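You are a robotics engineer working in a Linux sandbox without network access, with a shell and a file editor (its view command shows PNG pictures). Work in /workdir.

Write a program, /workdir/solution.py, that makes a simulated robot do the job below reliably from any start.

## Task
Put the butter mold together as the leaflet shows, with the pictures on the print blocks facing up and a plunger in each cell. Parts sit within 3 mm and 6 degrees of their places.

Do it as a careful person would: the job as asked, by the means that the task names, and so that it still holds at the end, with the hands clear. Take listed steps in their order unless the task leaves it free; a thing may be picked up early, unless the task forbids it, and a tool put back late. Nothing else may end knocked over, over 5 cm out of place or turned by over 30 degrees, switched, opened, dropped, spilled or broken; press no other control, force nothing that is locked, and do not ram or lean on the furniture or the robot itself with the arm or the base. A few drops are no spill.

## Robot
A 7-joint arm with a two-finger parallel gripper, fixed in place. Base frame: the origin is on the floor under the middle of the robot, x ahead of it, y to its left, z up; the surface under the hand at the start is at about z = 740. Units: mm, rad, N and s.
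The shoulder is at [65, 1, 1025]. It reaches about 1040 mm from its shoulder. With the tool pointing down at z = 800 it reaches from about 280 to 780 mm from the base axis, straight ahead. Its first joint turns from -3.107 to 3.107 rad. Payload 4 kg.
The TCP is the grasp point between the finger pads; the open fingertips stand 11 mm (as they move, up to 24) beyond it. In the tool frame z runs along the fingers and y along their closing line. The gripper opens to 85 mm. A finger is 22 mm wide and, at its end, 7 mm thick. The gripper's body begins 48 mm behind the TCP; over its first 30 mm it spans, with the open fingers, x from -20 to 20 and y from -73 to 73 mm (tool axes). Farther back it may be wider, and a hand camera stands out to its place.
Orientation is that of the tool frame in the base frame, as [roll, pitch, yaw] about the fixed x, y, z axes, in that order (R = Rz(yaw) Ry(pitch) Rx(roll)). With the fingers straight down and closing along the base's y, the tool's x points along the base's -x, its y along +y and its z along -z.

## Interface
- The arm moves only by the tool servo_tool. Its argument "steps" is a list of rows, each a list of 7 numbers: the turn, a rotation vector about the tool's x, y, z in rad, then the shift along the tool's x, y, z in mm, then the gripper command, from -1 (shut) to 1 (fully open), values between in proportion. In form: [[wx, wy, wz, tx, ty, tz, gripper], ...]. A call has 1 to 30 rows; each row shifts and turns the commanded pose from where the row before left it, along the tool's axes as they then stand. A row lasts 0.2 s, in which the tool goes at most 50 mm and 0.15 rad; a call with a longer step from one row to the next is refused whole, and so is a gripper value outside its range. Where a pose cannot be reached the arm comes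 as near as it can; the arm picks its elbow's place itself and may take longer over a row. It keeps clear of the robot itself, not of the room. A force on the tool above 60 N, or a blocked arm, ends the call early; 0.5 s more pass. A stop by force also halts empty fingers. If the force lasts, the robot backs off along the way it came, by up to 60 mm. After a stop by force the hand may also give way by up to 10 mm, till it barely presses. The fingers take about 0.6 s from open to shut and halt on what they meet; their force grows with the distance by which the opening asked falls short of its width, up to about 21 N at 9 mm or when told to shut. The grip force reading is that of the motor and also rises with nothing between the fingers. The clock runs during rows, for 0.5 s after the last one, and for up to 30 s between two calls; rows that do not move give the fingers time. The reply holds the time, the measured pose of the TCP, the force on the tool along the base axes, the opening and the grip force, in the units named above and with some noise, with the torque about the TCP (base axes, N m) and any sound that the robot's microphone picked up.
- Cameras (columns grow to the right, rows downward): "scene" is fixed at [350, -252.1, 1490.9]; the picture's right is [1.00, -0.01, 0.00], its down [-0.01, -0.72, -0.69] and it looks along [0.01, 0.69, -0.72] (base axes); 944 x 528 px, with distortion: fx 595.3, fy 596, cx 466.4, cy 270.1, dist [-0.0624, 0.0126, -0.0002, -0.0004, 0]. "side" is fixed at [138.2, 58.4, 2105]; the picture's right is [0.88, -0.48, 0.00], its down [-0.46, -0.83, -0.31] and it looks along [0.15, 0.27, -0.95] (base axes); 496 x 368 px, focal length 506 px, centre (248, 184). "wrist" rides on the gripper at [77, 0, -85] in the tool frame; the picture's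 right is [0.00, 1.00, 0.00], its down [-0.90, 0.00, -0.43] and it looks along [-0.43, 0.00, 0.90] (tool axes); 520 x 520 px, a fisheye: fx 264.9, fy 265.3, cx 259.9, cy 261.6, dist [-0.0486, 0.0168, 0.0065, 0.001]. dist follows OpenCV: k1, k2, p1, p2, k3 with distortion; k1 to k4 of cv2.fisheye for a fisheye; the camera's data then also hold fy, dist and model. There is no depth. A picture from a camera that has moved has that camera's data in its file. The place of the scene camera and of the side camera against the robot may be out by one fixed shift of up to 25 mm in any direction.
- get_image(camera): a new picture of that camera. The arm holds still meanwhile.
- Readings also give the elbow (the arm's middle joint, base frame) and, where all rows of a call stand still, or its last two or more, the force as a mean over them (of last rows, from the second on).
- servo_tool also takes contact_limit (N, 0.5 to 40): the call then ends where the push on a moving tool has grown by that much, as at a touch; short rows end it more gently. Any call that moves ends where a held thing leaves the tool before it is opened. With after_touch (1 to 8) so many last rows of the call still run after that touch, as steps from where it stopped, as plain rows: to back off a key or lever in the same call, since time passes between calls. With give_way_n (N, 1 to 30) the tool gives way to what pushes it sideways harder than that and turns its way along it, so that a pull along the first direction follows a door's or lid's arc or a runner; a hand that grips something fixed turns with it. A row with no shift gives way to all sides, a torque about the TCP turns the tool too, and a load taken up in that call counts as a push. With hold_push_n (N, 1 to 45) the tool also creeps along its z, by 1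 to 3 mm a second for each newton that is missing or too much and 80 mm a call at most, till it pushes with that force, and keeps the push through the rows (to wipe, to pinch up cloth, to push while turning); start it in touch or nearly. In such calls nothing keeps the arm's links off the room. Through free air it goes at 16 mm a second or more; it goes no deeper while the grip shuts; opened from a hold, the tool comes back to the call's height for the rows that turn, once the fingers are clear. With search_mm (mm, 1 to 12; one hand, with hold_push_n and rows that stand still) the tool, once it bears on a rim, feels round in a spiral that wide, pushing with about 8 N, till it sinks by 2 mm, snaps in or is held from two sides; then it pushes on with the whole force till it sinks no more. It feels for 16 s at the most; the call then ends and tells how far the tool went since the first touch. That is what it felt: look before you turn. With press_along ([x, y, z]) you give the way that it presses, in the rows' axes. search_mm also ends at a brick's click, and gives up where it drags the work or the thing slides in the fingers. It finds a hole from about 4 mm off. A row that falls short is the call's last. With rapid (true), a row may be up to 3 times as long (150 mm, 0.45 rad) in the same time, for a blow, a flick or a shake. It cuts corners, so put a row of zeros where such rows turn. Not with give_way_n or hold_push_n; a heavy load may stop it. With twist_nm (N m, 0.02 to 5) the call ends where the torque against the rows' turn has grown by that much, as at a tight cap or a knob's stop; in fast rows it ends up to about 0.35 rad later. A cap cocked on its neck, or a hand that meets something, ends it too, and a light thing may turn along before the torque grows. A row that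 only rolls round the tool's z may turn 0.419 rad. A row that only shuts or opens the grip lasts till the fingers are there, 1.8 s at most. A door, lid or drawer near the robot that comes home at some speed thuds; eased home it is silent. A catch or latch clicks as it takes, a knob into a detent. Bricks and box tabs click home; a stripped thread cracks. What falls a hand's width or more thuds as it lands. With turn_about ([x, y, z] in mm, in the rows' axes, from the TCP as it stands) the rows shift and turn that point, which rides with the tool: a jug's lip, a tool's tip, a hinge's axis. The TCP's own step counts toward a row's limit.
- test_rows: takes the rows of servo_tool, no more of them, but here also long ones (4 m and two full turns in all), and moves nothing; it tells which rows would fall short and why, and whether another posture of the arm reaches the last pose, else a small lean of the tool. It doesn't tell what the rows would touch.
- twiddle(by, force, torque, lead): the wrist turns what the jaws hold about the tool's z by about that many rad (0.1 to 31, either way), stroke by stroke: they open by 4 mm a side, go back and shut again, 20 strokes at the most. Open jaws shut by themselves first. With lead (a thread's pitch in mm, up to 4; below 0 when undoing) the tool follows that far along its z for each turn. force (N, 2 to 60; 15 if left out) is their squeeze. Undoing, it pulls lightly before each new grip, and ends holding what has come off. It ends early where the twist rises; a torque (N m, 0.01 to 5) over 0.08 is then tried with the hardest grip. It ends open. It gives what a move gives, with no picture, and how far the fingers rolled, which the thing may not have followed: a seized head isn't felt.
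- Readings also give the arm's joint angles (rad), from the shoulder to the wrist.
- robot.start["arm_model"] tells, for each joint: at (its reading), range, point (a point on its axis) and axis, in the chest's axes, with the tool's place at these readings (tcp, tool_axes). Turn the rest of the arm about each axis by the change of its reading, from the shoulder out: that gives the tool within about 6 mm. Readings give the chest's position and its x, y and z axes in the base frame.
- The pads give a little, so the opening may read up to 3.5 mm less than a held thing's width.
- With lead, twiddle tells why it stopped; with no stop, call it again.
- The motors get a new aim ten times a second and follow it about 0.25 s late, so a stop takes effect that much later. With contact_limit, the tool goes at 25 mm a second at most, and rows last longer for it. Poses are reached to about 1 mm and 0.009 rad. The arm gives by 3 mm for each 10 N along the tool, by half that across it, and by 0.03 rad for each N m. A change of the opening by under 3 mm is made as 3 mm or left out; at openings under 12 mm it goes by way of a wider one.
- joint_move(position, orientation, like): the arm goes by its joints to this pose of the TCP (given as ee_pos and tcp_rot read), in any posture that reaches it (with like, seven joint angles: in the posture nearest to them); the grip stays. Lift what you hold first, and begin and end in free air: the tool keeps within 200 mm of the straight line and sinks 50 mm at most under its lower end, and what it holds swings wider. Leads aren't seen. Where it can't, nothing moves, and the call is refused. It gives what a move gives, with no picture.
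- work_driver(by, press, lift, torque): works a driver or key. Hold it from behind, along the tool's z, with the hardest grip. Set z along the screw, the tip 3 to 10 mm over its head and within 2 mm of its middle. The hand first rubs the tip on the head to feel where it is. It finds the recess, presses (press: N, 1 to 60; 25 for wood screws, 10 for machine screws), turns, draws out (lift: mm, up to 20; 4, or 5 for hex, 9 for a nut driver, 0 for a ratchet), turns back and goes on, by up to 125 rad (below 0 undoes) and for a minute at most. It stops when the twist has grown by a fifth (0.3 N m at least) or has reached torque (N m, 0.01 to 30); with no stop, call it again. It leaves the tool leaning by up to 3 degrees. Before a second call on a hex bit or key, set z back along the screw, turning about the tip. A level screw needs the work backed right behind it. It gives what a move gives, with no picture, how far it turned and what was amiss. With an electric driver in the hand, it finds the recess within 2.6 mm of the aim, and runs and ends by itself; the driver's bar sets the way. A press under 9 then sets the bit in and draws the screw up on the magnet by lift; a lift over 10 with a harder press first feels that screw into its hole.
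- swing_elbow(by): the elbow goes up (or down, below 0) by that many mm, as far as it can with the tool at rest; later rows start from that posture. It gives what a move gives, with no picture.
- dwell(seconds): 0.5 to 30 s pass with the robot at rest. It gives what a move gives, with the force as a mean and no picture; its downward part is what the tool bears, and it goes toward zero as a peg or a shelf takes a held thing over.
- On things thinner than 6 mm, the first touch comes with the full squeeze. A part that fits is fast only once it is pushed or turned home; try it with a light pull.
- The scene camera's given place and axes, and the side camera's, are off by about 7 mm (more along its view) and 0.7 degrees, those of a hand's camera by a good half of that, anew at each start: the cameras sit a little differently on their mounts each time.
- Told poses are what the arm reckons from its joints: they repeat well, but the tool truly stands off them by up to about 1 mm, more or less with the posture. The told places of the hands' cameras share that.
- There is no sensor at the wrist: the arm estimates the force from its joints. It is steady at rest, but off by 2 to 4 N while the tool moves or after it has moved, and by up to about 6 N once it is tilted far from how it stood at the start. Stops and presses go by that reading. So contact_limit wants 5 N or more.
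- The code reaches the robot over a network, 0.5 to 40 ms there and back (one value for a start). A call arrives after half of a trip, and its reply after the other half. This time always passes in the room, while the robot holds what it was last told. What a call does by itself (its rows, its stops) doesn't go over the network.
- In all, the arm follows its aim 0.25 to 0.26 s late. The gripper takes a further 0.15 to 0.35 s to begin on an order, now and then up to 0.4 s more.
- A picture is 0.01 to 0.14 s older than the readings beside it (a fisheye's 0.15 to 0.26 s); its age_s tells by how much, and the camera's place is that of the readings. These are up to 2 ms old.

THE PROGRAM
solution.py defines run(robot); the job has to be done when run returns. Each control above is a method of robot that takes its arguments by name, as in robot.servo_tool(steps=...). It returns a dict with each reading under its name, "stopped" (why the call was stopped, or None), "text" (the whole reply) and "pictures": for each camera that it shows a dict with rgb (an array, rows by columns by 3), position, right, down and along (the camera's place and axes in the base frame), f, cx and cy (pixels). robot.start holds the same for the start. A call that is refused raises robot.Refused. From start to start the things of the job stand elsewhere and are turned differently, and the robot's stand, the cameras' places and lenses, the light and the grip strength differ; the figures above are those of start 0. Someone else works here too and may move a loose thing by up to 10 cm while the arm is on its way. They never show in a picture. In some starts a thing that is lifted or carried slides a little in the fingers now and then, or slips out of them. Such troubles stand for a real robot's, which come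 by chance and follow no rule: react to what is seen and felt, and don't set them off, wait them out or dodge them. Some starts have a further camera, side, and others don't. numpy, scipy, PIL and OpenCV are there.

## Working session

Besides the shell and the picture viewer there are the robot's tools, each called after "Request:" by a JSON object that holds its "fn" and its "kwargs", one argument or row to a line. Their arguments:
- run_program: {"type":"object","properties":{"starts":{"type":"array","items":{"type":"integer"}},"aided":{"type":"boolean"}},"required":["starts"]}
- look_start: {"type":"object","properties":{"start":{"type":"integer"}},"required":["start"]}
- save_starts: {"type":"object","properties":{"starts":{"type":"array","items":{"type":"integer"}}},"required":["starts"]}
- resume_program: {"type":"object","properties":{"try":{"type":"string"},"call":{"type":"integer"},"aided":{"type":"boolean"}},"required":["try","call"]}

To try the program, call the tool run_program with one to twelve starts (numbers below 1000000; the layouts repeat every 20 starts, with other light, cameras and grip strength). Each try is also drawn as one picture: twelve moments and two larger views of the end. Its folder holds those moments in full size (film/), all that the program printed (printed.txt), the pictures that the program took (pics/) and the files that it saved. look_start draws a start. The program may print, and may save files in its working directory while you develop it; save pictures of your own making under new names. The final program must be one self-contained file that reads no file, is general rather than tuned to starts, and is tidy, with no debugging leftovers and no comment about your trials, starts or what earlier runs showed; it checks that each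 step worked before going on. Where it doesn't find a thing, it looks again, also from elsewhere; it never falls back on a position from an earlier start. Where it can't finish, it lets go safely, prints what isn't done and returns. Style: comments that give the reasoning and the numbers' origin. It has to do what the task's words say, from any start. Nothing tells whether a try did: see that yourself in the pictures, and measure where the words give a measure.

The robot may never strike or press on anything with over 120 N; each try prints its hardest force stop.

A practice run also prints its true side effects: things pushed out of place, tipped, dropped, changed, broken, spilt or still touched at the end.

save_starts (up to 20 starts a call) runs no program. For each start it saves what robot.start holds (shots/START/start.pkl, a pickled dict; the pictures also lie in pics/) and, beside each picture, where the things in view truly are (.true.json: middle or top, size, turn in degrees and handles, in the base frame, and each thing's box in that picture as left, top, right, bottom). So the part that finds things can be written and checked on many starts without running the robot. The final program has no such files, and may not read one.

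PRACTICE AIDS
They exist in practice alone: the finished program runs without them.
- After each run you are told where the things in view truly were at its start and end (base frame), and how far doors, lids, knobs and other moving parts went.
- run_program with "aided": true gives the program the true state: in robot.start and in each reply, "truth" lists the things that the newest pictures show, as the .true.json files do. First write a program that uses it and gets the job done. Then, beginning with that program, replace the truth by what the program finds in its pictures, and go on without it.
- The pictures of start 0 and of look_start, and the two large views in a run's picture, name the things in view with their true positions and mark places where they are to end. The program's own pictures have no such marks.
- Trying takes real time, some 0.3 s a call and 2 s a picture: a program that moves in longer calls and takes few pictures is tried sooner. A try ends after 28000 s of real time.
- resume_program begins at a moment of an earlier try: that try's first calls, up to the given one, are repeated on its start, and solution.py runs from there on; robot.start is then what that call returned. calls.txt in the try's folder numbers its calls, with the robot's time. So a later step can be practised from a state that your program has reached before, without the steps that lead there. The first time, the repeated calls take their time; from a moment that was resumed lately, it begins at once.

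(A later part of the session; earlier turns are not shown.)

```bash
cd /workdir; cat src/00_head.py src/10_geom.py src/20_vision.py
```

```text
import copy
import functools
import heapq
import itertools

import cv2
import numpy as np
from scipy import ndimage
from scipy.optimize import least_squares
from scipy.spatial import ConvexHull, cKDTree
from scipy.spatial.transform import Rotation
VERBOSE = False  #DBG


# ---------------------------------------------------------------- poses

UP = np.array([0, 0, 1.0])


def turn(rotvec):
    return cv2.Rodrigues(np.asarray(rotvec, float))[0]


def rotvec_of(R):
    return Rotation.from_matrix(R).as_rotvec()


def frame(p=(0, 0, 0), R=None):
    T = np.eye(4)
    T[:3, 3] = p
    if R is not None:
        T[:3, :3] = R
    return T


def flat(x, y, z, yaw=0.0):
    """The pose of a thing that stands level."""
    return frame((x, y, z), turn((0, 0, yaw)))


def apply(T, points):
    return np.asarray(points, float) @ T[:3, :3].T + T[:3, 3]


def inverse(T):
    return frame(-T[:3, :3].T @ T[:3, 3], T[:3, :3].T)


def shifted(T, shift):
    """T moved along the axes of the frame that it is given in."""
    return frame(T[:3, 3] + shift, T[:3, :3])


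def stepped(T, step):
    """T moved by step[:3] and turned by step[3:] in its own axes."""
    return T @ frame(step[:3], turn(step[3:]))


def parts_of(T):
    """T as a shift and a rotation vector."""
    return np.r_[T[:3, 3], rotvec_of(T[:3, :3])]


def yaw_of(T):
    return np.arctan2(T[1, 0], T[0, 0])


def tilt_of(T):
    return np.arccos(np.clip(T[2, 2], -1, 1))


def wrap(angle, period=2 * np.pi):
    return (angle + period / 2) % period - period / 2


def hand_pose(p, heading, lean=0.0):
    """Fingers down, the camera's side towards heading; lean swings the tips that way."""
    return frame(p, turn((0, 0, heading)) @ np.diag([1.0, -1, -1]) @ turn((0, lean, 0)))


def box(x0, x1, y0, y1, z0, z1):
    return [[min(x0, x1), min(y0, y1), z0], [max(x0, x1), max(y0, y1), z1]]


def box_distance(points, boxes):
    """Distance of each point from the nearest box, below zero inside it."""
    gap = np.maximum(boxes[:, 0] - points[:, None], points[:, None] - boxes[:, 1])
    return (np.linalg.norm(np.maximum(gap, 0), axis=2) + np.minimum(gap.max(2), 0)).min(1)


def first_hit(starts, ways, boxes):
    """How many times its way each ray runs till it meets a box; infinite if it meets none."""
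    ways = np.where(np.abs(ways) < 1e-9, 1e-9, ways)[:, None]
    a, b = ((boxes[:, side] - starts[:, None]) / ways for side in (0, 1))
    enter, leave = np.maximum(np.minimum(a, b).max(2), 0), np.maximum(a, b).min(2)
    return np.where(leave > enter, enter, np.inf).min(1)


def blocked(points, eye, boxes):
    """Which of the sight lines from the points to the eye pass through a box."""
    return first_hit(points, eye - points, boxes) < 1


# ---------------------------------------------------------------- shapes

class Shape:
    """A part as boxes and one upright round peg (radius, foot, top), with points on its edges.

    Its origin is the middle of its underside. rounding is the radius of its edges, and border is
    half the side of a square printed on its top.
    """

    def __init__(self, name, boxes, peg=None, spacing=2.5, rounding=0.0, border=None):
        self.name, self.peg, self.rounding, self.border = name, peg, rounding, border
        self.boxes = np.array(boxes, float)
        self.solid = self.boxes
        if peg:
            r, foot, top = peg
            self.solid = np.concatenate([self.boxes, [box(-r, r, -r, r, foot, top)]])
        self.height = self.solid[:, 1, 2].max()
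        self.half = self.solid[:, 1, :2].max(0)
        found = [self.edge_points(b, axis, a, c, spacing)
                 for b in self.boxes for axis in range(3) for a in (0, 1) for c in (0, 1)]
        self.points, self.along, self.outward = (np.concatenate(x) for x in zip(*found))
        self.bounds = np.array([[self.solid[:, 0].min(0), self.solid[:, 1].max(0)]])
        self.skin = np.vstack([self.outline(np.array(eye))[0][::2] for eye in ((999, 0, 0), (0, 999, 0))]
                              if peg else [self.points[::2]])

    def edge_points(self, b, axis, side1, side2, spacing):
        """Points on one edge of a box, where it is an outer edge of the whole part too."""
        u, v = (axis + 1) % 3, (axis + 2) % 3
        length = b[1, axis] - b[0, axis]
        count = max(1, int((length - 2) / spacing), min(int(length / 1.5), 6 * (spacing <= 2)))
        points = np.zeros((count, 3))
        points[:, axis] = b[0, axis] + 1 + (np.arange(count) + 0.5) * (length - 2) / count
        points[:, u], points[:, v] = b[side1, u], b[side2, v]
        du, dv = np.eye(3)[u] * (2 * side1 - 1), np.eye(3)[v] * (2 * side2 - 1)
        for probe in (du + dv, du - dv, dv - du):
            points = points[box_distance(points + 0.1 * probe, self.boxes) > 0]
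        return points, np.tile(np.eye(3)[axis], (len(points), 1)), np.tile(du + dv, (len(points), 1))

    def outline(self, eye):
        """Points, directions and outward sides of all edges, the peg's as seen from eye."""
        if not self.peg:
            return self.points, self.along, self.outward
        r, foot, top = self.peg
        towards = np.arctan2(eye[1], eye[0])
        aside = np.arccos(min(r / max(np.hypot(eye[0], eye[1]), 1e-6), 1))
        levels = np.arange(foot + 2, top - 2, 2.5)
        rim = towards + np.linspace(aside + 0.2, 2 * np.pi - aside - 0.2, 9)
        angles = np.concatenate([np.repeat([towards - aside, towards + aside], len(levels)), rim])
        radial = np.stack([np.cos(angles), np.sin(angles), 0 * angles], 1)
        on_rim = (np.arange(len(angles)) >= 2 * len(levels))[:, None]
        points = r * radial + np.outer(np.concatenate([levels, levels, np.full(len(rim), top)]), (0, 0, 1))
        along = np.where(on_rim, np.cross((0, 0, 1), radial), (0, 0, 1))
        return (np.vstack([self.points, points]), np.vstack([self.along, along]),
                np.vstack([self.outward, radial + on_rim * (0, 0, 1)]))

    def rounded(self, points, along, outward, eye):
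        """Where rounded edges show: at the outline where only one of their faces is seen, else midway."""
        corner = (outward ** 2).sum(1, keepdims=True) > 1.5
        side = np.cross(along, eye - points)
        side *= np.sign((side * outward).sum(1, keepdims=True)) / (np.linalg.norm(side, axis=1, keepdims=True) + 1e-9)
        normal = np.where((side * outward).sum(1, keepdims=True) > 1, side, outward / np.sqrt(2))
        return points + corner * self.rounding * (normal - outward)

    def print_lines(self):
        """Points and directions of the printed square, short of its round corners."""
        quarters = [turn((0, 0, k * np.pi / 2)) for k in range(4)]
        side = [(self.border, y, self.height) for y in np.linspace(3 - self.border, self.border - 3, 16)]
        return np.vstack([side @ R.T for R in quarters]), np.repeat([R[:, 1] for R in quarters], len(side), axis=0)

    def flipped(self, T, axis):
        """T with the shape turned over about one of its axes, so that it takes up the same room."""
        middle = frame(self.bounds[0].mean(0))
        return stepped(T @ middle, np.pi * np.eye(6)[3 + axis]) @ inverse(middle)

    def cover(self):
        """Boxes that hide what lies behind them; the peg as a cross that stays inside its outline."""
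        if not self.peg:
            return self.boxes
        r, foot, top = self.peg
        return np.concatenate([self.boxes, [box(-a * r, a * r, -b * r, b * r, foot, top - 0.5)
                                            for a, b in ((0.92, 0.38), (0.7, 0.7), (0.38, 0.92))]])


class Thing:
    """A shape at a pose."""

    def __init__(self, shape, T):
        self.shape, self.T = shape, T

    def gap(self, other, far=25.0):
        """The distance between the two things, up to far; below zero where they overlap."""
        least = far
        for a, b in ((self, other), (other, self)):
            relative = inverse(b.T) @ a.T
            low, high = a.shape.bounds[0]
            middle, half = apply(relative, (low + high) / 2), np.abs(relative[:3, :3]) @ (high - low) / 2
            if box_distance(middle[None], b.shape.bounds + [-half, half])[0] > far:
                return far
            points = apply(relative, a.shape.skin)
            points = points[box_distance(points, b.shape.bounds) < far]
            if len(points):
                least = min(least, box_distance(points, b.shape.solid).min())
        return least


def fingertip(width):
    """How far the tips stand beyond the TCP: they swing on 57 mm links, from 11 mm open to 24 shut."""
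    return 11 + 0.955 * (np.sqrt(57.15 ** 2 - (width / 2 - 4.9) ** 2) - 43.0)


def hand_boxes(width):
    """The hand at this opening in the tool frame, as measured in pictures. The first four are the fingers."""
    tip, w = fingertip(width), width / 2
    boxes = [box(-11, 11, s * w, s * (w + 7), tip - 40, tip) for s in (-1, 1)]
    boxes += [box(-9, 9, s * (w + 7), s * (w + 13), tip - 40, tip - 4) for s in (-1, 1)]
    boxes += [box(-20, 20, s * w, s * (w + 15), tip - 55, tip - 39) for s in (-1, 1)]
    boxes += [box(-14, 14, s * w, s * (w + 31), tip - 62, tip - 41) for s in (-1, 1)]
    boxes += [box(-20, 20, s * 0.7 * w, s * (w + 10), -100, tip - 55) for s in (-1, 1)]
    knuckles = max(w + 31, 66)
    return np.array(boxes + [
        box(-20, 20, -20, 20, -100, -48),
        box(-14, 14, -knuckles, knuckles, -110, -55), box(-55, 42, -42, 42, -310, -78),
        box(42, 103, -17, 17, -125, -76), box(30, 78, -48, 48, -170, -130)], float)


@functools.lru_cache(None)
def hand_shape(width):
    return Shape("hand", hand_boxes(width))


# ---------------------------------------------------------------- pictures

class View:
    """One picture of the wrist camera, with the camera's pose and the hand's pose and opening."""

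    def __init__(self, picture, camera, tool, width):
        self.rgb, self.camera, self.tool, self.width = picture["rgb"], camera, tool, width
        self.focal = np.array([picture["f"], picture["fy"]])
        self.centre = np.array([picture["cx"], picture["cy"]])
        self.dist = picture["dist"]
        self.smooth = cv2.GaussianBlur(self.rgb.astype(np.float32), (0, 0), 0.7)
        self.layers = [self.smooth]

    def shared_with(self, other):
        """A view with only the edges that both pictures have: those of the hand and of what it holds."""
        both = copy.copy(self)
        both.layers = self.layers + other.layers
        return both

    @property
    def eye(self):
        return self.camera[:3, 3]

    def project(self, points):
        c = (points - self.eye) @ self.camera[:3, :3]
        r = np.hypot(c[..., 0], c[..., 1]) + 1e-9
        return self.centre + self.focal * c[..., :2] * (self.radius(np.arctan2(r, c[..., 2])) / r)[..., None]

    def radius(self, angle):
        """OpenCV's fisheye model."""
        a2, k = np.minimum(angle, 1.3) ** 2, self.dist
        return angle * (1 + a2 * (k[0] + a2 * (k[1] + a2 * (k[2] + a2 * k[3]))))

    def rays(self):
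        """The sight lines of every second pixel."""
        rows, columns = self.rgb.shape[:2]
        pixels = (np.dstack(np.meshgrid(np.arange(0, columns, 2), np.arange(0, rows, 2))) - self.centre) / self.focal
        r, angles = np.linalg.norm(pixels, axis=2) + 1e-9, np.linspace(0, 1.6, 200)
        angle = np.interp(r, self.radius(angles), angles)
        return np.dstack([pixels * (np.sin(angle) / r)[..., None], np.cos(angle)]) @ self.camera[:3, :3].T

    def inside(self, pixels, margin=6):
        size = np.array(self.rgb.shape[1::-1])
        # The fisheye's image circle has a radius of some 280 px.
        return (((pixels > margin) & (pixels < size - 1 - margin)).all(-1)
                & (np.linalg.norm(pixels - self.centre, axis=-1) < 278 - margin))

    def sample(self, pixels, image=None):
        pixels = pixels.astype(np.float32)
        image = self.smooth if image is None else image
        return cv2.remap(image, pixels[..., 0], pixels[..., 1], cv2.INTER_LINEAR, borderMode=cv2.BORDER_REPLICATE)

    def shows(self, points, others=(), slack=1.0):
        """Which points are in the picture and hidden neither by the hand nor by the other things."""
        ok = self.inside(self.project(points))
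        for T, boxes in [(thing.T, thing.shape.cover()) for thing in others] + [(self.tool, hand_boxes(self.width)[:-2])]:
            back = inverse(T)
            ok[ok] = ~blocked(apply(back, points[ok]), apply(back, self.eye), boxes + [[-slack], [slack]])
        return ok


class Edges:
    """The edges of a shape that one view shows, and the picture's contrast across each."""

    STEP = 0.5

    def __init__(self, shape, T, view, others, reach):
        eye = apply(inverse(T), view.eye)
        points, along, outward = shape.outline(eye)
        printed = np.zeros(len(points), bool)
        if shape.border and eye[2] - shape.height > 0.5 * np.linalg.norm(eye) and np.linalg.norm(eye) < 0.8 * view.focal[0]:
            # From close by, the printed square is crisper than the rounded edges next to it, and takes their place.
            lower = points[:, 2] < shape.height - 0.5
            lines, ways = shape.print_lines()
            points, along = np.vstack([points[lower], lines]), np.vstack([along[lower], ways])
            outward = np.vstack([outward[lower], np.tile((0, 0, 1), (len(lines), 1))])
            printed = np.arange(len(points)) >= lower.sum()
        seen = ~blocked(points + 0.05 * outward, eye, shape.cover())
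        seen[seen] = view.shows(apply(T, points[seen]), others)
        points, along, printed = shape.rounded(points, along, outward, eye)[seen], along[seen], printed[seen]
        pixels = view.project(apply(T, points))
        tangent = view.project(apply(T, points + along)) - pixels
        scale = np.linalg.norm(tangent, axis=1)
        keep = scale > 0.2
        self.view, self.points, self.pixels = view, points[keep], pixels[keep]
        tangent = tangent[keep] / scale[keep, None]
        self.normal = tangent[:, ::-1] * (-1, 1)
        self.offsets = np.arange(-reach, reach + 0.01, self.STEP)
        self.contrast = np.zeros((len(self.points), len(self.offsets)), np.float32)
        self.crowded = np.zeros(len(self.points), bool)
        if not len(self.points):
            return
        across = np.arange(-reach - self.STEP, reach + self.STEP + 0.01, self.STEP)
        lines = self.pixels[:, None] + across[None, :, None] * self.normal[:, None]
        self.contrast += 1
        for layer in view.layers:
            colours = sum(view.sample(lines + side * tangent[:, None], layer) for side in (-1.2, 0, 1.2)) / 3
            steps = np.linalg.norm(colours[:, 2:] - colours[:, :-2], axis=2) / np.sqrt(3)
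            # A printed line is a dip in brightness, not a step.
            dips = 8 * np.maximum(cv2.blur(np.diff(colours.mean(2), 2, axis=1), (3, 1)), 0)
            self.contrast *= np.where(printed[keep, None], dips, steps) ** (1 / len(view.layers))
        # Two edges under 3.5 px apart blur into each other, so neither shows its true place.
        i, j = cKDTree(self.pixels).query_pairs(4.5, output_type="ndarray").T
        offside = np.linalg.norm(np.cross(self.points[j] - self.points[i], along[keep][i]), axis=1)
        close = ((np.abs(((self.pixels[j] - self.pixels[i]) * self.normal[i]).sum(1)) < 3.5) & (offside > 1.5)
                 & (np.abs((tangent[i] * tangent[j]).sum(1)) > 0.9))
        self.crowded[i[close]] = self.crowded[j[close]] = True

    def moves(self, T, camera_step=None):
        """How far each edge moves across itself in the picture if the part stands at T."""
        points = apply(T, self.points)
        if camera_step is not None:
            camera = self.view.camera
            points = apply(camera @ inverse(stepped(camera, camera_step)), points)
        return ((self.view.project(points) - self.pixels) * self.normal).sum(1)

    def slopes(self, T, pivot=np.eye(4)):
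        return np.stack([self.moves(stepped(T @ pivot, step) @ inverse(pivot)) for step in np.eye(6) * 1e-3], 1) / 1e-3

    def peaks(self, spread):
        """The offset of the likeliest picture edge for each model edge, and its contrast."""
        c = self.contrast
        summit = (c[:, 1:-1] >= c[:, :-2]) & (c[:, 1:-1] > c[:, 2:])
        score = summit * np.sqrt(c[:, 1:-1]) * np.exp(-0.5 * (self.offsets[1:-1] / spread) ** 2)
        best, rows = score.argmax(1) + 1, np.arange(len(c))
        left, middle, right = c[rows, best - 1], c[rows, best], c[rows, best + 1]
        fine = 0.5 * (left - right) / np.minimum(left - 2 * middle + right, -1e-6)
        return self.offsets[best] + self.STEP * np.clip(fine, -1, 1), middle * (score.max(1, initial=0) > 0)

    def weights(self, spread):
        offset, contrast = self.peaks(spread)
        weight = contrast ** 2 / (contrast ** 2 + 16) / (1 + (offset / (0.4 * spread)) ** 2) ** 2
        return offset, weight * np.where(self.crowded, 0.1, 1)


def snap(shape, T, views, others, ranges, pivot=np.eye(4)):
    """The pose whose edges meet the most contrast, within the ranges along and about the axes of pivot."""
    ranges = np.asarray(ranges, float)
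    travels = ranges * np.repeat([1, max(*shape.half, shape.height / 2)], 3)
    reach = min(45, int(1.5 * travels.max() * max(v.focal[0] / np.linalg.norm(v.eye - T[:3, 3]) for v in views)) + 6)
    # Trials lie 0.7 mm apart, or as much wider as keeps their number under 30000.
    for spacing in 0.7 * 1.15 ** np.arange(30):
        counts = 2 * np.ceil(travels / spacing).astype(int) + 1
        if counts.prod() < 30000:
            break
    trials = np.array(list(itertools.product(*(np.linspace(-r, r, n) for r, n in zip(ranges, counts)))))
    # Of two poses that look alike, the nearer one wins.
    scores = -2 * ((trials / (ranges + 1e-9)) ** 2).sum(1)
    for view in views:
        edges = Edges(shape, T, view, others, reach)
        some = np.arange(0, len(edges.points), len(edges.points) // 200 + 1)
        if len(some):
            contrast = np.sqrt(cv2.GaussianBlur(edges.contrast[some], (7, 1), 1.5))
            index = (trials @ edges.slopes(T, pivot)[some].T + reach) / Edges.STEP
            index = np.clip(np.rint(index).astype(int), 0, contrast.shape[1] - 1)
            scores += (contrast - contrast.mean(1, keepdims=True))[np.arange(len(some)), index].sum(1)
    return stepped(T @ pivot, trials[scores.argmax()]) @ inverse(pivot)


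def level_ranges(shape, shift):
    """Ranges for snap within which a standing thing's ends move by shift."""
    return shift, shift, 0, 0, 0, shift / shape.half.max()


def fit(shape, T, views, others, doubt, prior=None, pivot=np.eye(4), spreads=(2.5, 1.5, 1.0, 0.8)):
    """Lays the shape's edges onto those in the views.

    doubt says how far the pose may be from the prior, along and about the axes of pivot, a frame
    that rides with the shape. Returns the pose and the agreement there.
    """
    prior = T if prior is None else prior
    stiffness = np.diag(1 / np.asarray(doubt, float) ** 2)
    for spread in spreads:
        away = inverse(prior @ pivot) @ T @ pivot
        H, g = stiffness.copy(), -stiffness @ parts_of(away)
        for view in views:
            edges = Edges(shape, T, view, others, int(2.5 * spread) + 1)
            if len(edges.points):
                offset, weight = edges.weights(spread)
                J = edges.slopes(T, pivot)
                # Neighbouring points err alike, so each counts as good to a whole pixel only.
                H += J.T @ (J * weight[:, None])
                g += J.T @ (offset * weight)
        T = stepped(T @ pivot, np.linalg.solve(H, g)) @ inverse(pivot)
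    return T, agreement(shape, T, views, others)


def support(shape, T, views, others):
    """How many points on the shape's visible edges lie on an edge in the pictures, and how many there are."""
    hits = total = 0
    for view in views:
        edges = Edges(shape, T, view, others, 3)
        if len(edges.points):
            offset, contrast = edges.peaks(1.5)
            clear = ~edges.crowded
            hits += ((np.abs(offset) < 1.0) & (contrast > 2.5))[clear].sum()
            total += clear.sum()
    return hits, total


def agreement(shape, T, views, others):
    hits, total = support(shape, T, views, others)
    return hits / max(total, 25)


def evidence(shape, T, views, others):
    """Like agreement, but it takes a good many points to reach a high value."""
    hits, total = support(shape, T, views, others)
    return hits / (total + 40)


def ink(shape, T, views, others):
    """The share of dark dots in the middle of the shape's top, from the squarest view of it; None if it is hidden."""
    line = np.linspace(-13, 13, 18)
    points = apply(T, [(x, y, shape.height + 0.2) for x in line for y in line])
    best, share = 0.25, None
    for view in views:
        seen, sight = view.shows(points, others), view.eye - points.mean(0)
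        quality = seen.mean() * sight @ T[:3, 2] / np.linalg.norm(sight)
        if quality > best:
            greys = view.sample(view.project(points[seen])[None])[0].mean(1)
            best, share = quality, (greys < 0.8 * np.quantile(greys, 0.8)).mean()
    return share


def advantage(shape, T, rival, view, others):
    """How many more edge points the view bears out for T than for rival.

    Only points count that the two poses put over 2 px apart: gloss and shade shift an edge by up to a pixel.
    """
    total = 0
    for sign, a, b in ((1, T, rival), (-1, rival, T)):
        edges = Edges(shape, a, view, others, 30)
        if len(edges.points):
            moves = edges.moves(b)
            here, there = ((edges.contrast * (np.abs(edges.offsets - at[:, None]) < 0.6)).max(1) for at in (0 * moves, moves))
            total += sign * ((here - there) / (here + there + 3))[np.abs(moves) > 2].sum()
    return total / 2
```

```bash
cd /workdir; cat src/22_search.py src/23_calib.py src/25_parts.py
```

```text
# ---------------------------------------------------------------- searching

# A colour is told by three logarithms, taken against the table's colour so that exposure and
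# colour cast drop out: green, red over green, green over blue. These are the ranges of each stuff.
STUFFS = {
    "table": ((-0.6, 0.15), (-0.07, 0.07), (-0.09, 0.09)),
    "marble": ((0.12, 2.0), (-0.06, 0.06), (-0.06, 0.08)),
    "paper": ((-0.08, 0.3), (0.035, 0.10), (0.08, 0.20)),
    "light wood": ((-0.65, 0.4), (0.10, 0.33), (0.30, 0.70)),
    "dark wood": ((-1.80, -0.6), (0.19, 0.41), (0.14, 0.48)),
    "red tray": ((-1.80, -0.5), (0.50, 1.20), (-0.10, 0.30)),
    "green tray": ((-1.60, -0.3), (-0.60, -0.12), (0.10, 0.50)),
}


def likeness(colours, stuff, table_colour):
    """From 1 for colours inside the stuff's ranges to 0 for those well outside."""
    r, g, b = np.moveaxis(np.log(np.maximum(colours, 4) / table_colour), -1, 0)
    like = 1
    for value, (low, high), fade in zip((g, r - g, g - b), STUFFS[stuff], (0.15, 0.05, 0.07)):
        like = like * np.clip(1 + np.minimum(value - low, high - value) / fade, 0, 1)
    return like


def woodiness(colours, table_colour):
    """Like likeness, for either wood in any light: redder than the greys, and yellower than the red tray."""
    r, g, b = np.moveaxis(np.log(np.maximum(colours, 4) / table_colour), -1, 0)
    return np.clip(1 + np.minimum(r - g - 0.12, g - b - 0.75 * (r - g) + 0.08) / 0.04, 0, 1)


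def edge_field(image, faint):
    """Edges as complex numbers: twice their direction, and a size that levels off at 1 above faint."""
    slope = cv2.Sobel(image, cv2.CV_32F, 1, 0) / 8 + 1j * cv2.Sobel(image, cv2.CV_32F, 0, 1) / 8
    field = (np.atleast_3d(slope) ** 2).mean(2)
    return field / (np.abs(field) + faint ** 2)


class Map:
    """The views laid out flat at one height and averaged. Only what lies at that height stays sharp."""

    def __init__(self, views, centre, half, step, stuff, table_colour):
        self.step = step
        count = 4 * int(half / step / 2)
        line = (np.arange(count) - count // 2) * step
        self.points = np.dstack([*np.meshgrid(line, line), np.zeros((count, count))]) + centre
        self.edges, self.like, self.weight = 0, 0, 0
        for view in views:
            coarse = self.points[2::4, 2::4].reshape(-1, 3)
            # Near and steep sights count most: they are sharper, and less is hidden in them.
            way = view.eye - coarse
            weight = view.shows(coarse) * (300 * way[:, 2] / (way ** 2).sum(1)) ** 3
            weight = cv2.erode(weight.reshape(count // 4, -1).astype(np.float32), np.ones((3, 3)))
            weight = cv2.resize(weight, (count, count))
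            colours = view.sample(view.project(self.points))
            self.edges = self.edges + weight * edge_field(colours, 1.5 * step)
            self.like = self.like + weight * likeness(colours, stuff, table_colour)
            self.weight = self.weight + weight
        self.edges, self.like = self.edges / (self.weight + 0.01), self.like / (self.weight + 0.01)

    def matches(self, shape, level, yaws, most):
        """The poses at which the shape's cut at this level best fits the map's edges and colour."""
        count = int((np.hypot(*shape.half) + 10) / self.step)
        line = np.arange(-count, count + 1) * self.step
        grid = np.dstack([*np.meshgrid(line, line), np.full((len(line), len(line)), level - 0.5)]).reshape(-1, 3)
        cut = shape.boxes[(shape.boxes[:, 0, 2] < level - 0.5) & (shape.boxes[:, 1, 2] > level - 0.5)]
        cut = cut + [[-0.01, -0.01, -99], [0.01, 0.01, 99]]
        best, best_yaw = np.full(self.like.shape, -1.0), np.zeros(self.like.shape)
        for yaw in yaws:
            gap = box_distance(grid @ turn((0, 0, yaw)), cut).reshape(len(line), -1).astype(np.float32)
            inside = cv2.GaussianBlur((gap < 0.1).astype(np.float32), (0, 0), 0.8)
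            ring = ((gap > 2) & (gap < 9)).astype(np.float32)
            colour = cv2.filter2D(self.like.astype(np.float32), -1, inside / inside.sum() - 0.6 * ring / ring.sum())
            back = np.exp(-2j * yaw)
            outline = (edge_field(inside, 0.2) * back).real.astype(np.float32)
            edges = cv2.filter2D((self.edges * back).real.astype(np.float32), -1, outline / np.abs(outline).sum())
            score = np.sqrt(np.maximum(colour, 0) * np.maximum(edges, 0))
            best_yaw[score > best] = yaw
            best = np.maximum(best, score)
        rows, columns = np.nonzero((best == cv2.dilate(best, np.ones((9, 9)))) & (best > 0.15))
        order = np.argsort(-best[rows, columns])[:most]
        return [(best[i, j], flat(*(self.points[i, j] - (0, 0, level)), best_yaw[i, j]))
                for i, j in zip(rows[order], columns[order])]


def depths(eye, rays, things, slack):
    """How far each ray runs till it meets one of the things, each grown by slack."""
    depth, grow = np.full(rays.shape[:2], np.inf), [[-slack], [slack]]
    for thing in things:
        start, ways = apply(inverse(thing.T), [eye]), rays @ thing.T[:3, :3]
        low, high = thing.shape.bounds[0] + grow
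        towards = (low + high) / 2 - start[0]
        near = np.linalg.norm(np.cross(ways, towards), axis=2) < np.linalg.norm(high - low) / 2
        depth[near] = np.minimum(depth[near], first_hit(start, ways[near], thing.shape.solid + grow))
    return depth


def edge_share(points, views, sights):
    """For each point, the share of views that show an edge there. sights holds how far each view sees."""
    hits, planes, looks = 0, 0, 1
    for view, sight in zip(views, sights):
        pixels = view.project(points)
        columns, rows = np.clip(np.rint(pixels).astype(int), 0, np.array(view.rgb.shape[1::-1]) - 1).T
        seen = view.inside(pixels) & (np.linalg.norm(points - view.eye, axis=1) < sight[rows // 2, columns // 2] + 4)
        field = ndimage.gaussian_filter(edge_field(view.smooth, 2), 0.8)[rows, columns]
        size, angle = seen * np.abs(field), np.angle(field) / 2
        # An edge in a picture stands for a plane through the eye; those of a true edge share one line.
        slopes = np.stack([view.project(points + step) - pixels for step in np.eye(3)], 1)
        normal = (slopes * np.stack([np.cos(angle), np.sin(angle)], 1)[:, None]).sum(2)
        normal /= np.linalg.norm(normal, axis=1, keepdims=True)
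        hits, looks = hits + size, looks + seen
        planes = planes + size[:, None, None] * normal[:, None] * normal[:, :, None]
    return np.maximum(hits - 12 * np.linalg.eigvalsh(planes)[:, 0], 0) / looks


class Hull:
    """The space round a place where the views show wood that no known thing accounts for.

    A part fits where none of it reaches into empty space, and its edges run along the hull's surface
    and along lines that many views show. In a heap only those lines tell the parts apart.
    """

    STEP = 3.0

    def __init__(self, views, corner, size, wooden, plain, top, table_colour):
        """corner lies on the table, and top is the convex outline of the table's top."""
        self.corner = corner
        counts = (np.array(size) / self.STEP).astype(int)
        points = corner + self.STEP * np.indices(counts).reshape(3, -1).T
        votes, against, sights = np.zeros(len(points)), np.zeros(len(points)), []
        for view in views:
            left = np.nonzero(against < 1.5)[0]
            pixels = view.project(points[left])
            inside = view.inside(pixels)
            left, (columns, rows) = left[inside], np.rint(pixels[inside]).astype(int).T
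            rays = view.rays()
            hand = Thing(Shape("hand", hand_boxes(view.width)[:-2], spacing=99), view.tool)
            wood, other = depths(view.eye, rays, wooden + [hand], 2.5), depths(view.eye, rays, plain, -0.5)
            # The floor beyond the table has the colour of wood too.
            ground = view.eye[:2] + rays[..., :2] * (view.eye[2] - corner[2]) / np.maximum(-rays[..., 2:], 0.01)
            telling = (other < wood) & ((ground @ top.equations[:, :2].T + top.equations[:, 2]).max(2) < 0)
            like = woodiness(view.smooth, table_colour)[rows, columns]
            sights.append(np.minimum(wood, other))
            seen = np.linalg.norm(points[left] - view.eye, axis=1) < sights[-1][rows // 2, columns // 2]
            against[left] += seen * (1 - like)
            votes[left] += seen * like * telling[rows // 2, columns // 2]
        empty = against > 0.7 + 0.1 * votes
        for thing in wooden + plain:
            local = apply(inverse(thing.T), points[~empty])
            solid = box_distance(local, thing.shape.bounds) < 0
            solid[solid] = box_distance(local[solid], thing.shape.solid) < -0.5
            empty[~empty] = solid
        self.full = ndimage.binary_opening((~empty & (votes > 1.5)).reshape(counts), np.ones((2, 2, 2)))
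        outside, beside, within = (ndimage.distance_transform_edt(mask, self.STEP)
                                   for mask in (empty.reshape(counts), ~self.full, np.pad(self.full, 1)))
        near, lines = beside < 1.5 * self.STEP, np.zeros(counts)
        lines[near] = edge_share(points[near.ravel()], views, sights)
        off_line = ndimage.distance_transform_edt(lines < np.quantile(np.r_[lines[self.full], 1], 0.9), self.STEP)
        # Distances count from the faces between the cells, not from their middles.
        outside, off_surface = (np.maximum(d - self.STEP / 2, 0) for d in (outside, beside + within[1:-1, 1:-1, 1:-1]))
        self.misfit = ndimage.gaussian_filter(
            0.5 * outside + 0.07 * np.minimum(off_surface, 9) + 0.3 * np.minimum(off_line, 12) - 3 * lines, 0.5)
        # The hull's separate lumps, those that most views agree on first.
        labels, _ = ndimage.label(self.full)
        weights = np.bincount(labels.ravel(), votes ** 3)[1:]
        self.lumps = [corner + self.STEP * np.argwhere(labels == 1 + i) for i in np.argsort(-weights)[:4]]

    def misfits(self, points, turns, middles):
        cells = (points @ np.swapaxes(turns, -1, -2) + middles[..., None, :] - self.corner) / self.STEP
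        values = ndimage.map_coordinates(self.misfit, np.moveaxis(cells, -1, 0), order=1, mode="nearest")
        return (values + np.maximum(-cells[..., 2], 0) * self.STEP).mean(-1)

    def matches(self, shape, lump, most):
        """The poses at which the shape fits the lump best, found by a random search whose steps shrink."""
        if len(lump) * self.STEP ** 3 < 0.3 * np.ptp(shape.boxes, axis=1).prod(1).sum():
            return []
        chance = np.random.default_rng(0)
        middle = shape.skin.mean(0)
        points = chance.permutation(shape.skin - middle)[:70]
        # A turn is measured by how far it moves the points, so a long part turns more freely about its length.
        levers = np.sqrt(points.var(0).sum() - points.var(0))
        turns, middles = Rotation.random(6000, random_state=chance).as_matrix(), chance.choice(lump, 6000)
        misfits = self.misfits(points, turns, middles)
        for size, count in zip(np.geomspace(6, 0.5, 20), np.geomspace(300, 60, 20).astype(int)):
            best = np.argsort(misfits)[:count]
            steps = chance.normal(0, size, (count, 16, 6))
            steps[:, 0] = 0
            swings = Rotation.from_rotvec(steps[..., 3:].reshape(-1, 3) / levers).as_matrix().reshape(count, 16, 3, 3)
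            turns, middles = turns[best, None] @ swings, middles[best, None] + steps[..., :3]
            misfits = self.misfits(points, turns, middles)
            turns, middles, misfits = (a[np.arange(count), misfits.argmin(1)] for a in (turns, middles, misfits))
        found = []
        for i in np.argsort(misfits):
            T = frame(middles[i] - turns[i] @ middle, turns[i])
            if len(found) < most and misfits[i] < 3.1 and all(
                    cKDTree(apply(other, shape.skin)).query(apply(T, shape.skin))[0].max() > 6 for other in found):
                found.append(T)
        return found


# ---------------------------------------------------------------- the wrist camera's mount

# The mount as the task gives it; the true one is off by some 4 mm and 0.007 rad at each start.
MOUNT = frame((76.7, 0, -84.5), turn((-0.349, -0.3485, 1.5425)))
MOUNT_DOUBT = np.array([4, 4, 4, 0.007, 0.007, 0.007])


def calibrate(shape, T, views):
    """The camera's mount and the pose of a level thing, from views of it with the hand at various turns."""
    corners = np.array(list(itertools.product(*shape.boxes[0].T)))

    def poses(x):
        for view in views:
            view.camera = view.tool @ stepped(MOUNT, x[4:])
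        return stepped(T, (*x[:3], 0, 0, x[3]))

    def misses(x, seen):
        points = apply(poses(x), corners)
        return np.concatenate([trust * (view.project(points) - pixels).ravel() for view, pixels, trust in seen]
                              + [x[4:] / MOUNT_DOUBT])

    # Each view is first fitted by itself, so that no edge is taken for its neighbour.
    x = np.zeros(10)
    for shift in (14, 8, 4):
        seen = []
        for view in views:
            own = snap(shape, poses(x), [view], (), (shift, shift, 0, 0, 0, shift / 350))
            own, agreed = fit(shape, own, [view], (), (6, 6, 8, 0.015, 0.015, 0.02), spreads=(4, 3, 2, 1.5, 1))
            seen.append((view, view.project(apply(own, corners)), agreed ** 6))
        x = least_squares(misses, x, loss="soft_l1", x_scale=np.r_[4, 4, 4, 0.01, MOUNT_DOUBT], args=(seen,)).x
    for spread in (2.5, 1.5, 1.0, 0.8):
        H = np.diag(np.r_[np.full(4, 1e-6), MOUNT_DOUBT ** -2.0])
        g, pose = -H @ x, poses(x)
        for view in views:
            edges = Edges(shape, pose, view, (), int(2.5 * spread) + 1)
            if len(edges.points):
                offset, weight = edges.weights(spread)
                J = np.column_stack([edges.slopes(pose)[:, [0, 1, 2, 5]]]
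                                    + [edges.moves(pose, step) / 1e-3 for step in np.eye(6) * 1e-3])
                H += J.T @ (J * weight[:, None])
                g += J.T @ (offset * weight)
        x = x + np.linalg.solve(H, g)
    return stepped(MOUNT, x[4:]), poses(x)


# ---------------------------------------------------------------- the parts
# Sizes were measured by laying the edges onto close pictures from several sides.

BOTH = (-1, 1)
PITCH = 54.0
GROOVES = PITCH * np.arange(-2, 3)
CELLS = PITCH * (np.arange(4) - 1.5)

BASE = Shape("base", [box(-158, 158, -58, 58, 0, 14), box(-146.6, 146.6, -21.4, 21.4, 14, 19.1)]
             + [box(-158, 158, s * 34.6, s * 58, 14, 24) for s in BOTH]
             + [box(s * 146.6, s * 158, -34.6, 34.6, 14, 24) for s in BOTH]
             + [box(s * 103.1, s * 146.6, -21.4, 21.4, 19.1, 24) for s in BOTH]
             + [box(x - 4.8, x + 4.8, -21.4, 21.4, 19.1, 24) for x in GROOVES[1:-1]], spacing=4)
BOARD = Shape("board", [box(-123.3, 123.3, -6.05, 1.1, 0, 62.2)]
              + [box(x - 21.7, x + 21.7, 1.1, 6.05, 0, 62.2) for x in CELLS]
              + [box(s * 113.2, s * 123.3, 1.1, 6.05, 0, 62.2) for s in BOTH]
              + [box(s * 123.3, s * 138.2, -6.05, 6.05, 0, 56.1) for s in BOTH]
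              + [box(s * 138.2, s * 145.9, -6.05, 6.05, 0, 62.2) for s in BOTH], spacing=3, rounding=0.85)
DIVIDER = Shape("divider", [box(-5.05, 5.05, -26.4, 26.4, 0, 66.3)], spacing=2, rounding=2.3)
BLOCK = Shape("block", [box(-21.1, 21.1, -21.1, 21.1, 0, 20)], rounding=1.0, border=18.35)
CLAMP = Shape("clamp", [box(-7, 7, -43.5, 43.5, 22.5, 34.2)] + [box(-7, 7, s * 34.5, s * 43.5, 0, 22.5) for s in BOTH],
              peg=(6.85, 34.2, 53.3), spacing=2, rounding=1.0)
PLUNGER = Shape("plunger", [box(-20.8, 20.8, -20.8, 20.8, 0, 13.7)], peg=(7.93, 13.7, 71), rounding=0.6)

# The leaflet is a stiff sheet that leans back by 0.52 rad; its lower edge is what the search looks for.
SHEET = Shape("leaflet", [box(-212, 212, 0, 1, 0, 308)], spacing=8)
SHEET_FOOT = Shape("leaflet", [box(-212, 212, 0, 30, 0, 1)], spacing=50)
SHEET_ROOM = Shape("leaflet", [box(-217, 217, -6, 150, -4, 318)], spacing=4)
SHEET_LEAN = 0.52
TABLE = Shape("table", [box(-2000, 2000, -2000, 2000, -50, 0)], spacing=1000)
TRAY_FLOOR = 4.0


def tray_shape(length, width):
    x, y = length / 2 + 1, width / 2 + 1
    return Shape("tray", [box(-x, x, -y, y, 0, TRAY_FLOOR)] + [box(-x, x, s * y, s * (y - 8), 0, 12) for s in BOTH]
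                 + [box(s * x, s * (x - 8), -y, y, 0, 12) for s in BOTH], spacing=4)


# The strips on the green tray between which boards and dividers stand.
BOARD_HOLDER = Shape("holder", [box(a * 88, a * 112, b * 7, b * 11.3, 0, 12) for a in BOTH for b in BOTH], spacing=4)
DIVIDER_HOLDER = Shape("holder", [box(s * 6, s * 10.3, -20, 20, 0, 12) for s in BOTH], spacing=4)

LEANS = (0, 0.15, 0.3, 0.45, 0.6, -0.15, -0.3)
QUARTERS = np.pi / 2 * np.arange(4)
ALL_ROUND = np.pi / 8 * np.arange(16)


class Grip:
    """One way to hold a part, in the part's frame.

    tool is the hand's pose; pads is a frame amid the held faces, with y along the closing line
    and z along the peg if that is what is held; cost is 0 for a firm hold and 1 for none.
    """

    def __init__(self, shape, tool, pads, width, on_peg, cost=0.0):
        self.shape, self.tool, self.pads, self.width, self.on_peg, self.cost = shape, tool, pads, width, on_peg, cost

    @property
    def grips(self):
        """A single grip serves as an Approach with no choice."""
        return [self]

    def drawn_back(self, T):
        """The hand's pose straight behind its hold of the part at T, with the fingertips 28 mm clear of it."""
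        tool, points, tip = T @ self.tool, apply(T, self.shape.skin), fingertip(self.width)
        behind = tip - apply(inverse(tool), points)[:, 2].min()
        above = points[:, 2].max() - apply(tool, [(x, 0, tip) for x in (-11, 11)])[:, 2].min()
        return tool @ frame((0, 0, -28 - min(behind, above / max(-tool[2, 2], 0.1))))

    def keeps(self, width):
        """Whether this opening shows a hold. It reads up to 3.5 mm low, and a block held by its corners may turn square."""
        return 0.65 * self.width < width < self.width + 2.5

    def fits(self):
        """Whether the hand gets there and shuts without touching the rest of the part."""
        part = Thing(self.shape, np.eye(4))
        return all(Thing(hand_shape(int(self.width + room)), self.tool @ frame((0, 0, -back))).gap(part) > 0.8
                   for room, back in ((3, 0), (12, 0), (12, 15)))


class Approach:
    """One attitude of the hand at a handle, for parts that lie fallen or far off."""

    PAD = np.array([(x, 0, z) for x in np.arange(-10, 11, 2) for z in np.arange(-29, 0, 2)])

    def __init__(self, shape, handle, heading, lean):
        self.shape, (self.face, self.half, self.width, self.on_peg) = shape, handle
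        self.hand = hand_pose((0, 0, 0), heading, lean)
        self.tool = self.face @ self.hand @ frame((0, 0, -fingertip(self.width)))

    def grips(self):
        """Its holds, the firmest first. Each point of PAD stands for 4 mm2; 40 mm2 carry these light parts."""
        grips = []
        for aside, depth in itertools.product(np.arange(-25, 26, 5), np.arange(-33, 22, 1.5)):
            points = apply(self.hand, self.PAD + (aside, 0, depth))
            points = points[(np.abs(points[:, ::2]) < self.half).all(1)]
            if len(points) >= 10:
                cost = 0.7 * max(1 - len(points) / 70, 0) ** 2 + 0.005 * np.linalg.norm(points.mean(0))
                grips.append(Grip(self.shape, self.tool @ frame((aside, 0, depth)), self.face @ frame(points.mean(0)),
                                  self.width, self.on_peg, cost))
        return sorted(grips, key=lambda grip: grip.cost)


def sides(corners):
    """The handles on a box: for each pair of sides that the fingers span, its frame, half sizes and width."""
    low, high = np.array(corners, float)
    axes = (np.eye(3), turn((0, 0, np.pi / 2)), turn((np.pi / 2, 0, 0)))
    sizes = [np.abs(R.T @ (high - low)) for R in axes]
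    return [(frame((low + high) / 2, R), size[::2] / 2, size[1], False) for R, size in zip(axes, sizes) if size[1] < 70]


def ridges(radius, foot, top, heading=0.0):
    """The handles on a peg or on two opposite upright edges. The pads touch along a line, which counts as 8 mm wide."""
    return [(flat(0, 0, (foot + top) / 2, heading + quarter), np.array([4, (top - foot) / 2]), 2 * radius, True)
            for quarter in QUARTERS[:2]]


class Kind:
    """How a kind of part is found, held and put in.

    stuff, level: the colour and height of the face that is searched for; period: the turn after
    which the part looks the same; width: what the fingers close on; tips: the fingertips' height
    over the part's underside; headings: the turns of the hand against the part that give a hold;
    seats: the part's places on the base; entry: how far above its seat it can first touch the mold;
    snag: the least height at which it can catch; handles: where else it can be held in need;
    rests: the ways it can lie on the table, as turns from upright, listed by how many handlings from upright they are.
    """

    def __init__(self, shape, stuff, level, period, width, tips, headings, seats, entry, snag, handles, rests):
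        self.shape, self.name, self.stuff, self.level, self.period = shape, shape.name, stuff, level, period
        self.seats, self.entry, self.snag = seats, entry, snag
        self.rests = [[turn(np.pi / 2 * np.array(quarters)) for quarters in stage] for stage in [[(0, 0, 0)]] + rests]
        self.approaches = [Approach(shape, *choice)
                           for choice in itertools.product(handles, QUARTERS[::2], np.pi / 12 * np.arange(24))]
        self.turns = [flat(0, 0, 0, yaw) for yaw in np.arange(0, 6.28, period)]
        self.grips = []
        depth = (shape.height - tips) / 2
        for heading, lean in itertools.product(headings, LEANS):
            # The pads meet the part halfway up the held stretch. A lean dips one corner of the 22 mm wide fingers.
            pads = flat(0, 0, tips + depth * np.cos(lean) + 11 * abs(np.sin(lean)), heading)
            tool = hand_pose(pads[:3, 3], heading, lean) @ frame((0, 0, depth - fingertip(width)))
            self.grips.append(Grip(shape, tool, pads, width, bool(shape.peg)))
            self.grips[-1].fits = True


# The leaflet's steps 2 to 6, in its order. The fingertips end 3 mm over the base (blocks), over the
# dividers (plungers) and just over the clamp's bar.
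BLOCKS = Kind(BLOCK, "light wood", level=20, period=np.pi / 2, width=42, tips=7.5, headings=QUARTERS,
              seats=[flat(x, 0, 19.1) for x in CELLS], entry=5, snag=4,
              handles=sides(BLOCK.boxes[0]) + ridges(29.8, 0, 20, np.pi / 4),
              rests=[[(1, 0, 0), (-1, 0, 0), (0, 1, 0), (0, -1, 0)], [(2, 0, 0)]])
# No finger gets under a board that lies flat, so it is stood on its end first.
BOARDS = Kind(BOARD, "light wood", level=62, period=2 * np.pi, width=12, tips=34, headings=QUARTERS[::2],
              seats=[flat(0, -28, 14), flat(0, 28, 14, np.pi)], entry=25, snag=4.5,
              handles=sides(box(-45, 45, -6.05, 6.05, 0, 62.2)),
              rests=[[(0, 1, 0), (0, -1, 0)], [(1, 0, 0), (-1, 0, 0), (2, 0, 0)]])
DIVIDERS = Kind(DIVIDER, "dark wood", level=66, period=np.pi, width=10, tips=42, headings=QUARTERS[1::2],
                seats=[flat(x, 0, 24) for x in GROOVES], entry=52, snag=15, handles=sides(DIVIDER.boxes[0]),
                rests=[[(1, 0, 0), (-1, 0, 0), (0, 1, 0), (0, -1, 0)]])
DIVIDERS.rests[0].append(turn((np.pi, 0, 0)))
CLAMPS = Kind(CLAMP, "dark wood", level=34, period=np.pi, width=14, tips=35.5, headings=ALL_ROUND,
              seats=[flat(s * 130.75, 0, 47.6) for s in BOTH], entry=28, snag=4,
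              handles=ridges(*CLAMP.peg) + [handle for b in CLAMP.boxes for handle in sides(b)],
              rests=[[(0, 1, 0), (0, -1, 0)]])
# A plunger lies on an edge of its foot and the end of its peg, 1.14 quarter turns from upright.
PLUNGERS = Kind(PLUNGER, "light wood", level=13.5, period=np.pi / 2, width=16, tips=53.5, headings=ALL_ROUND,
                seats=[flat(x, 0, 39.1) for x in CELLS], entry=51, snag=15,
                handles=ridges(*PLUNGER.peg) + ridges(*PLUNGER.peg, np.pi / 4) + sides(PLUNGER.boxes[0]),
                rests=[[(1.14, 0, 0), (-1.14, 0, 0), (0, 1.14, 0), (0, -1.14, 0)]])
STEPS = (BLOCKS, BOARDS, DIVIDERS, CLAMPS, PLUNGERS)


class Part(Thing):
    """A loose part, or with seat (an index into its kind's seats) one that is in the mold."""

    def __init__(self, kind, T):
        # A divider is the same either way up.
        super().__init__(kind.shape, DIVIDER.flipped(T, 0) if kind is DIVIDERS and T[2, 2] < 0 else T)
        self.kind, self.seat, self.checked = kind, None, False

    @property
    def middle(self):
        return apply(self.T, self.shape.bounds[0].mean(0))

    @property
    def level(self):
        return tilt_of(self.T) < 1e-6
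```

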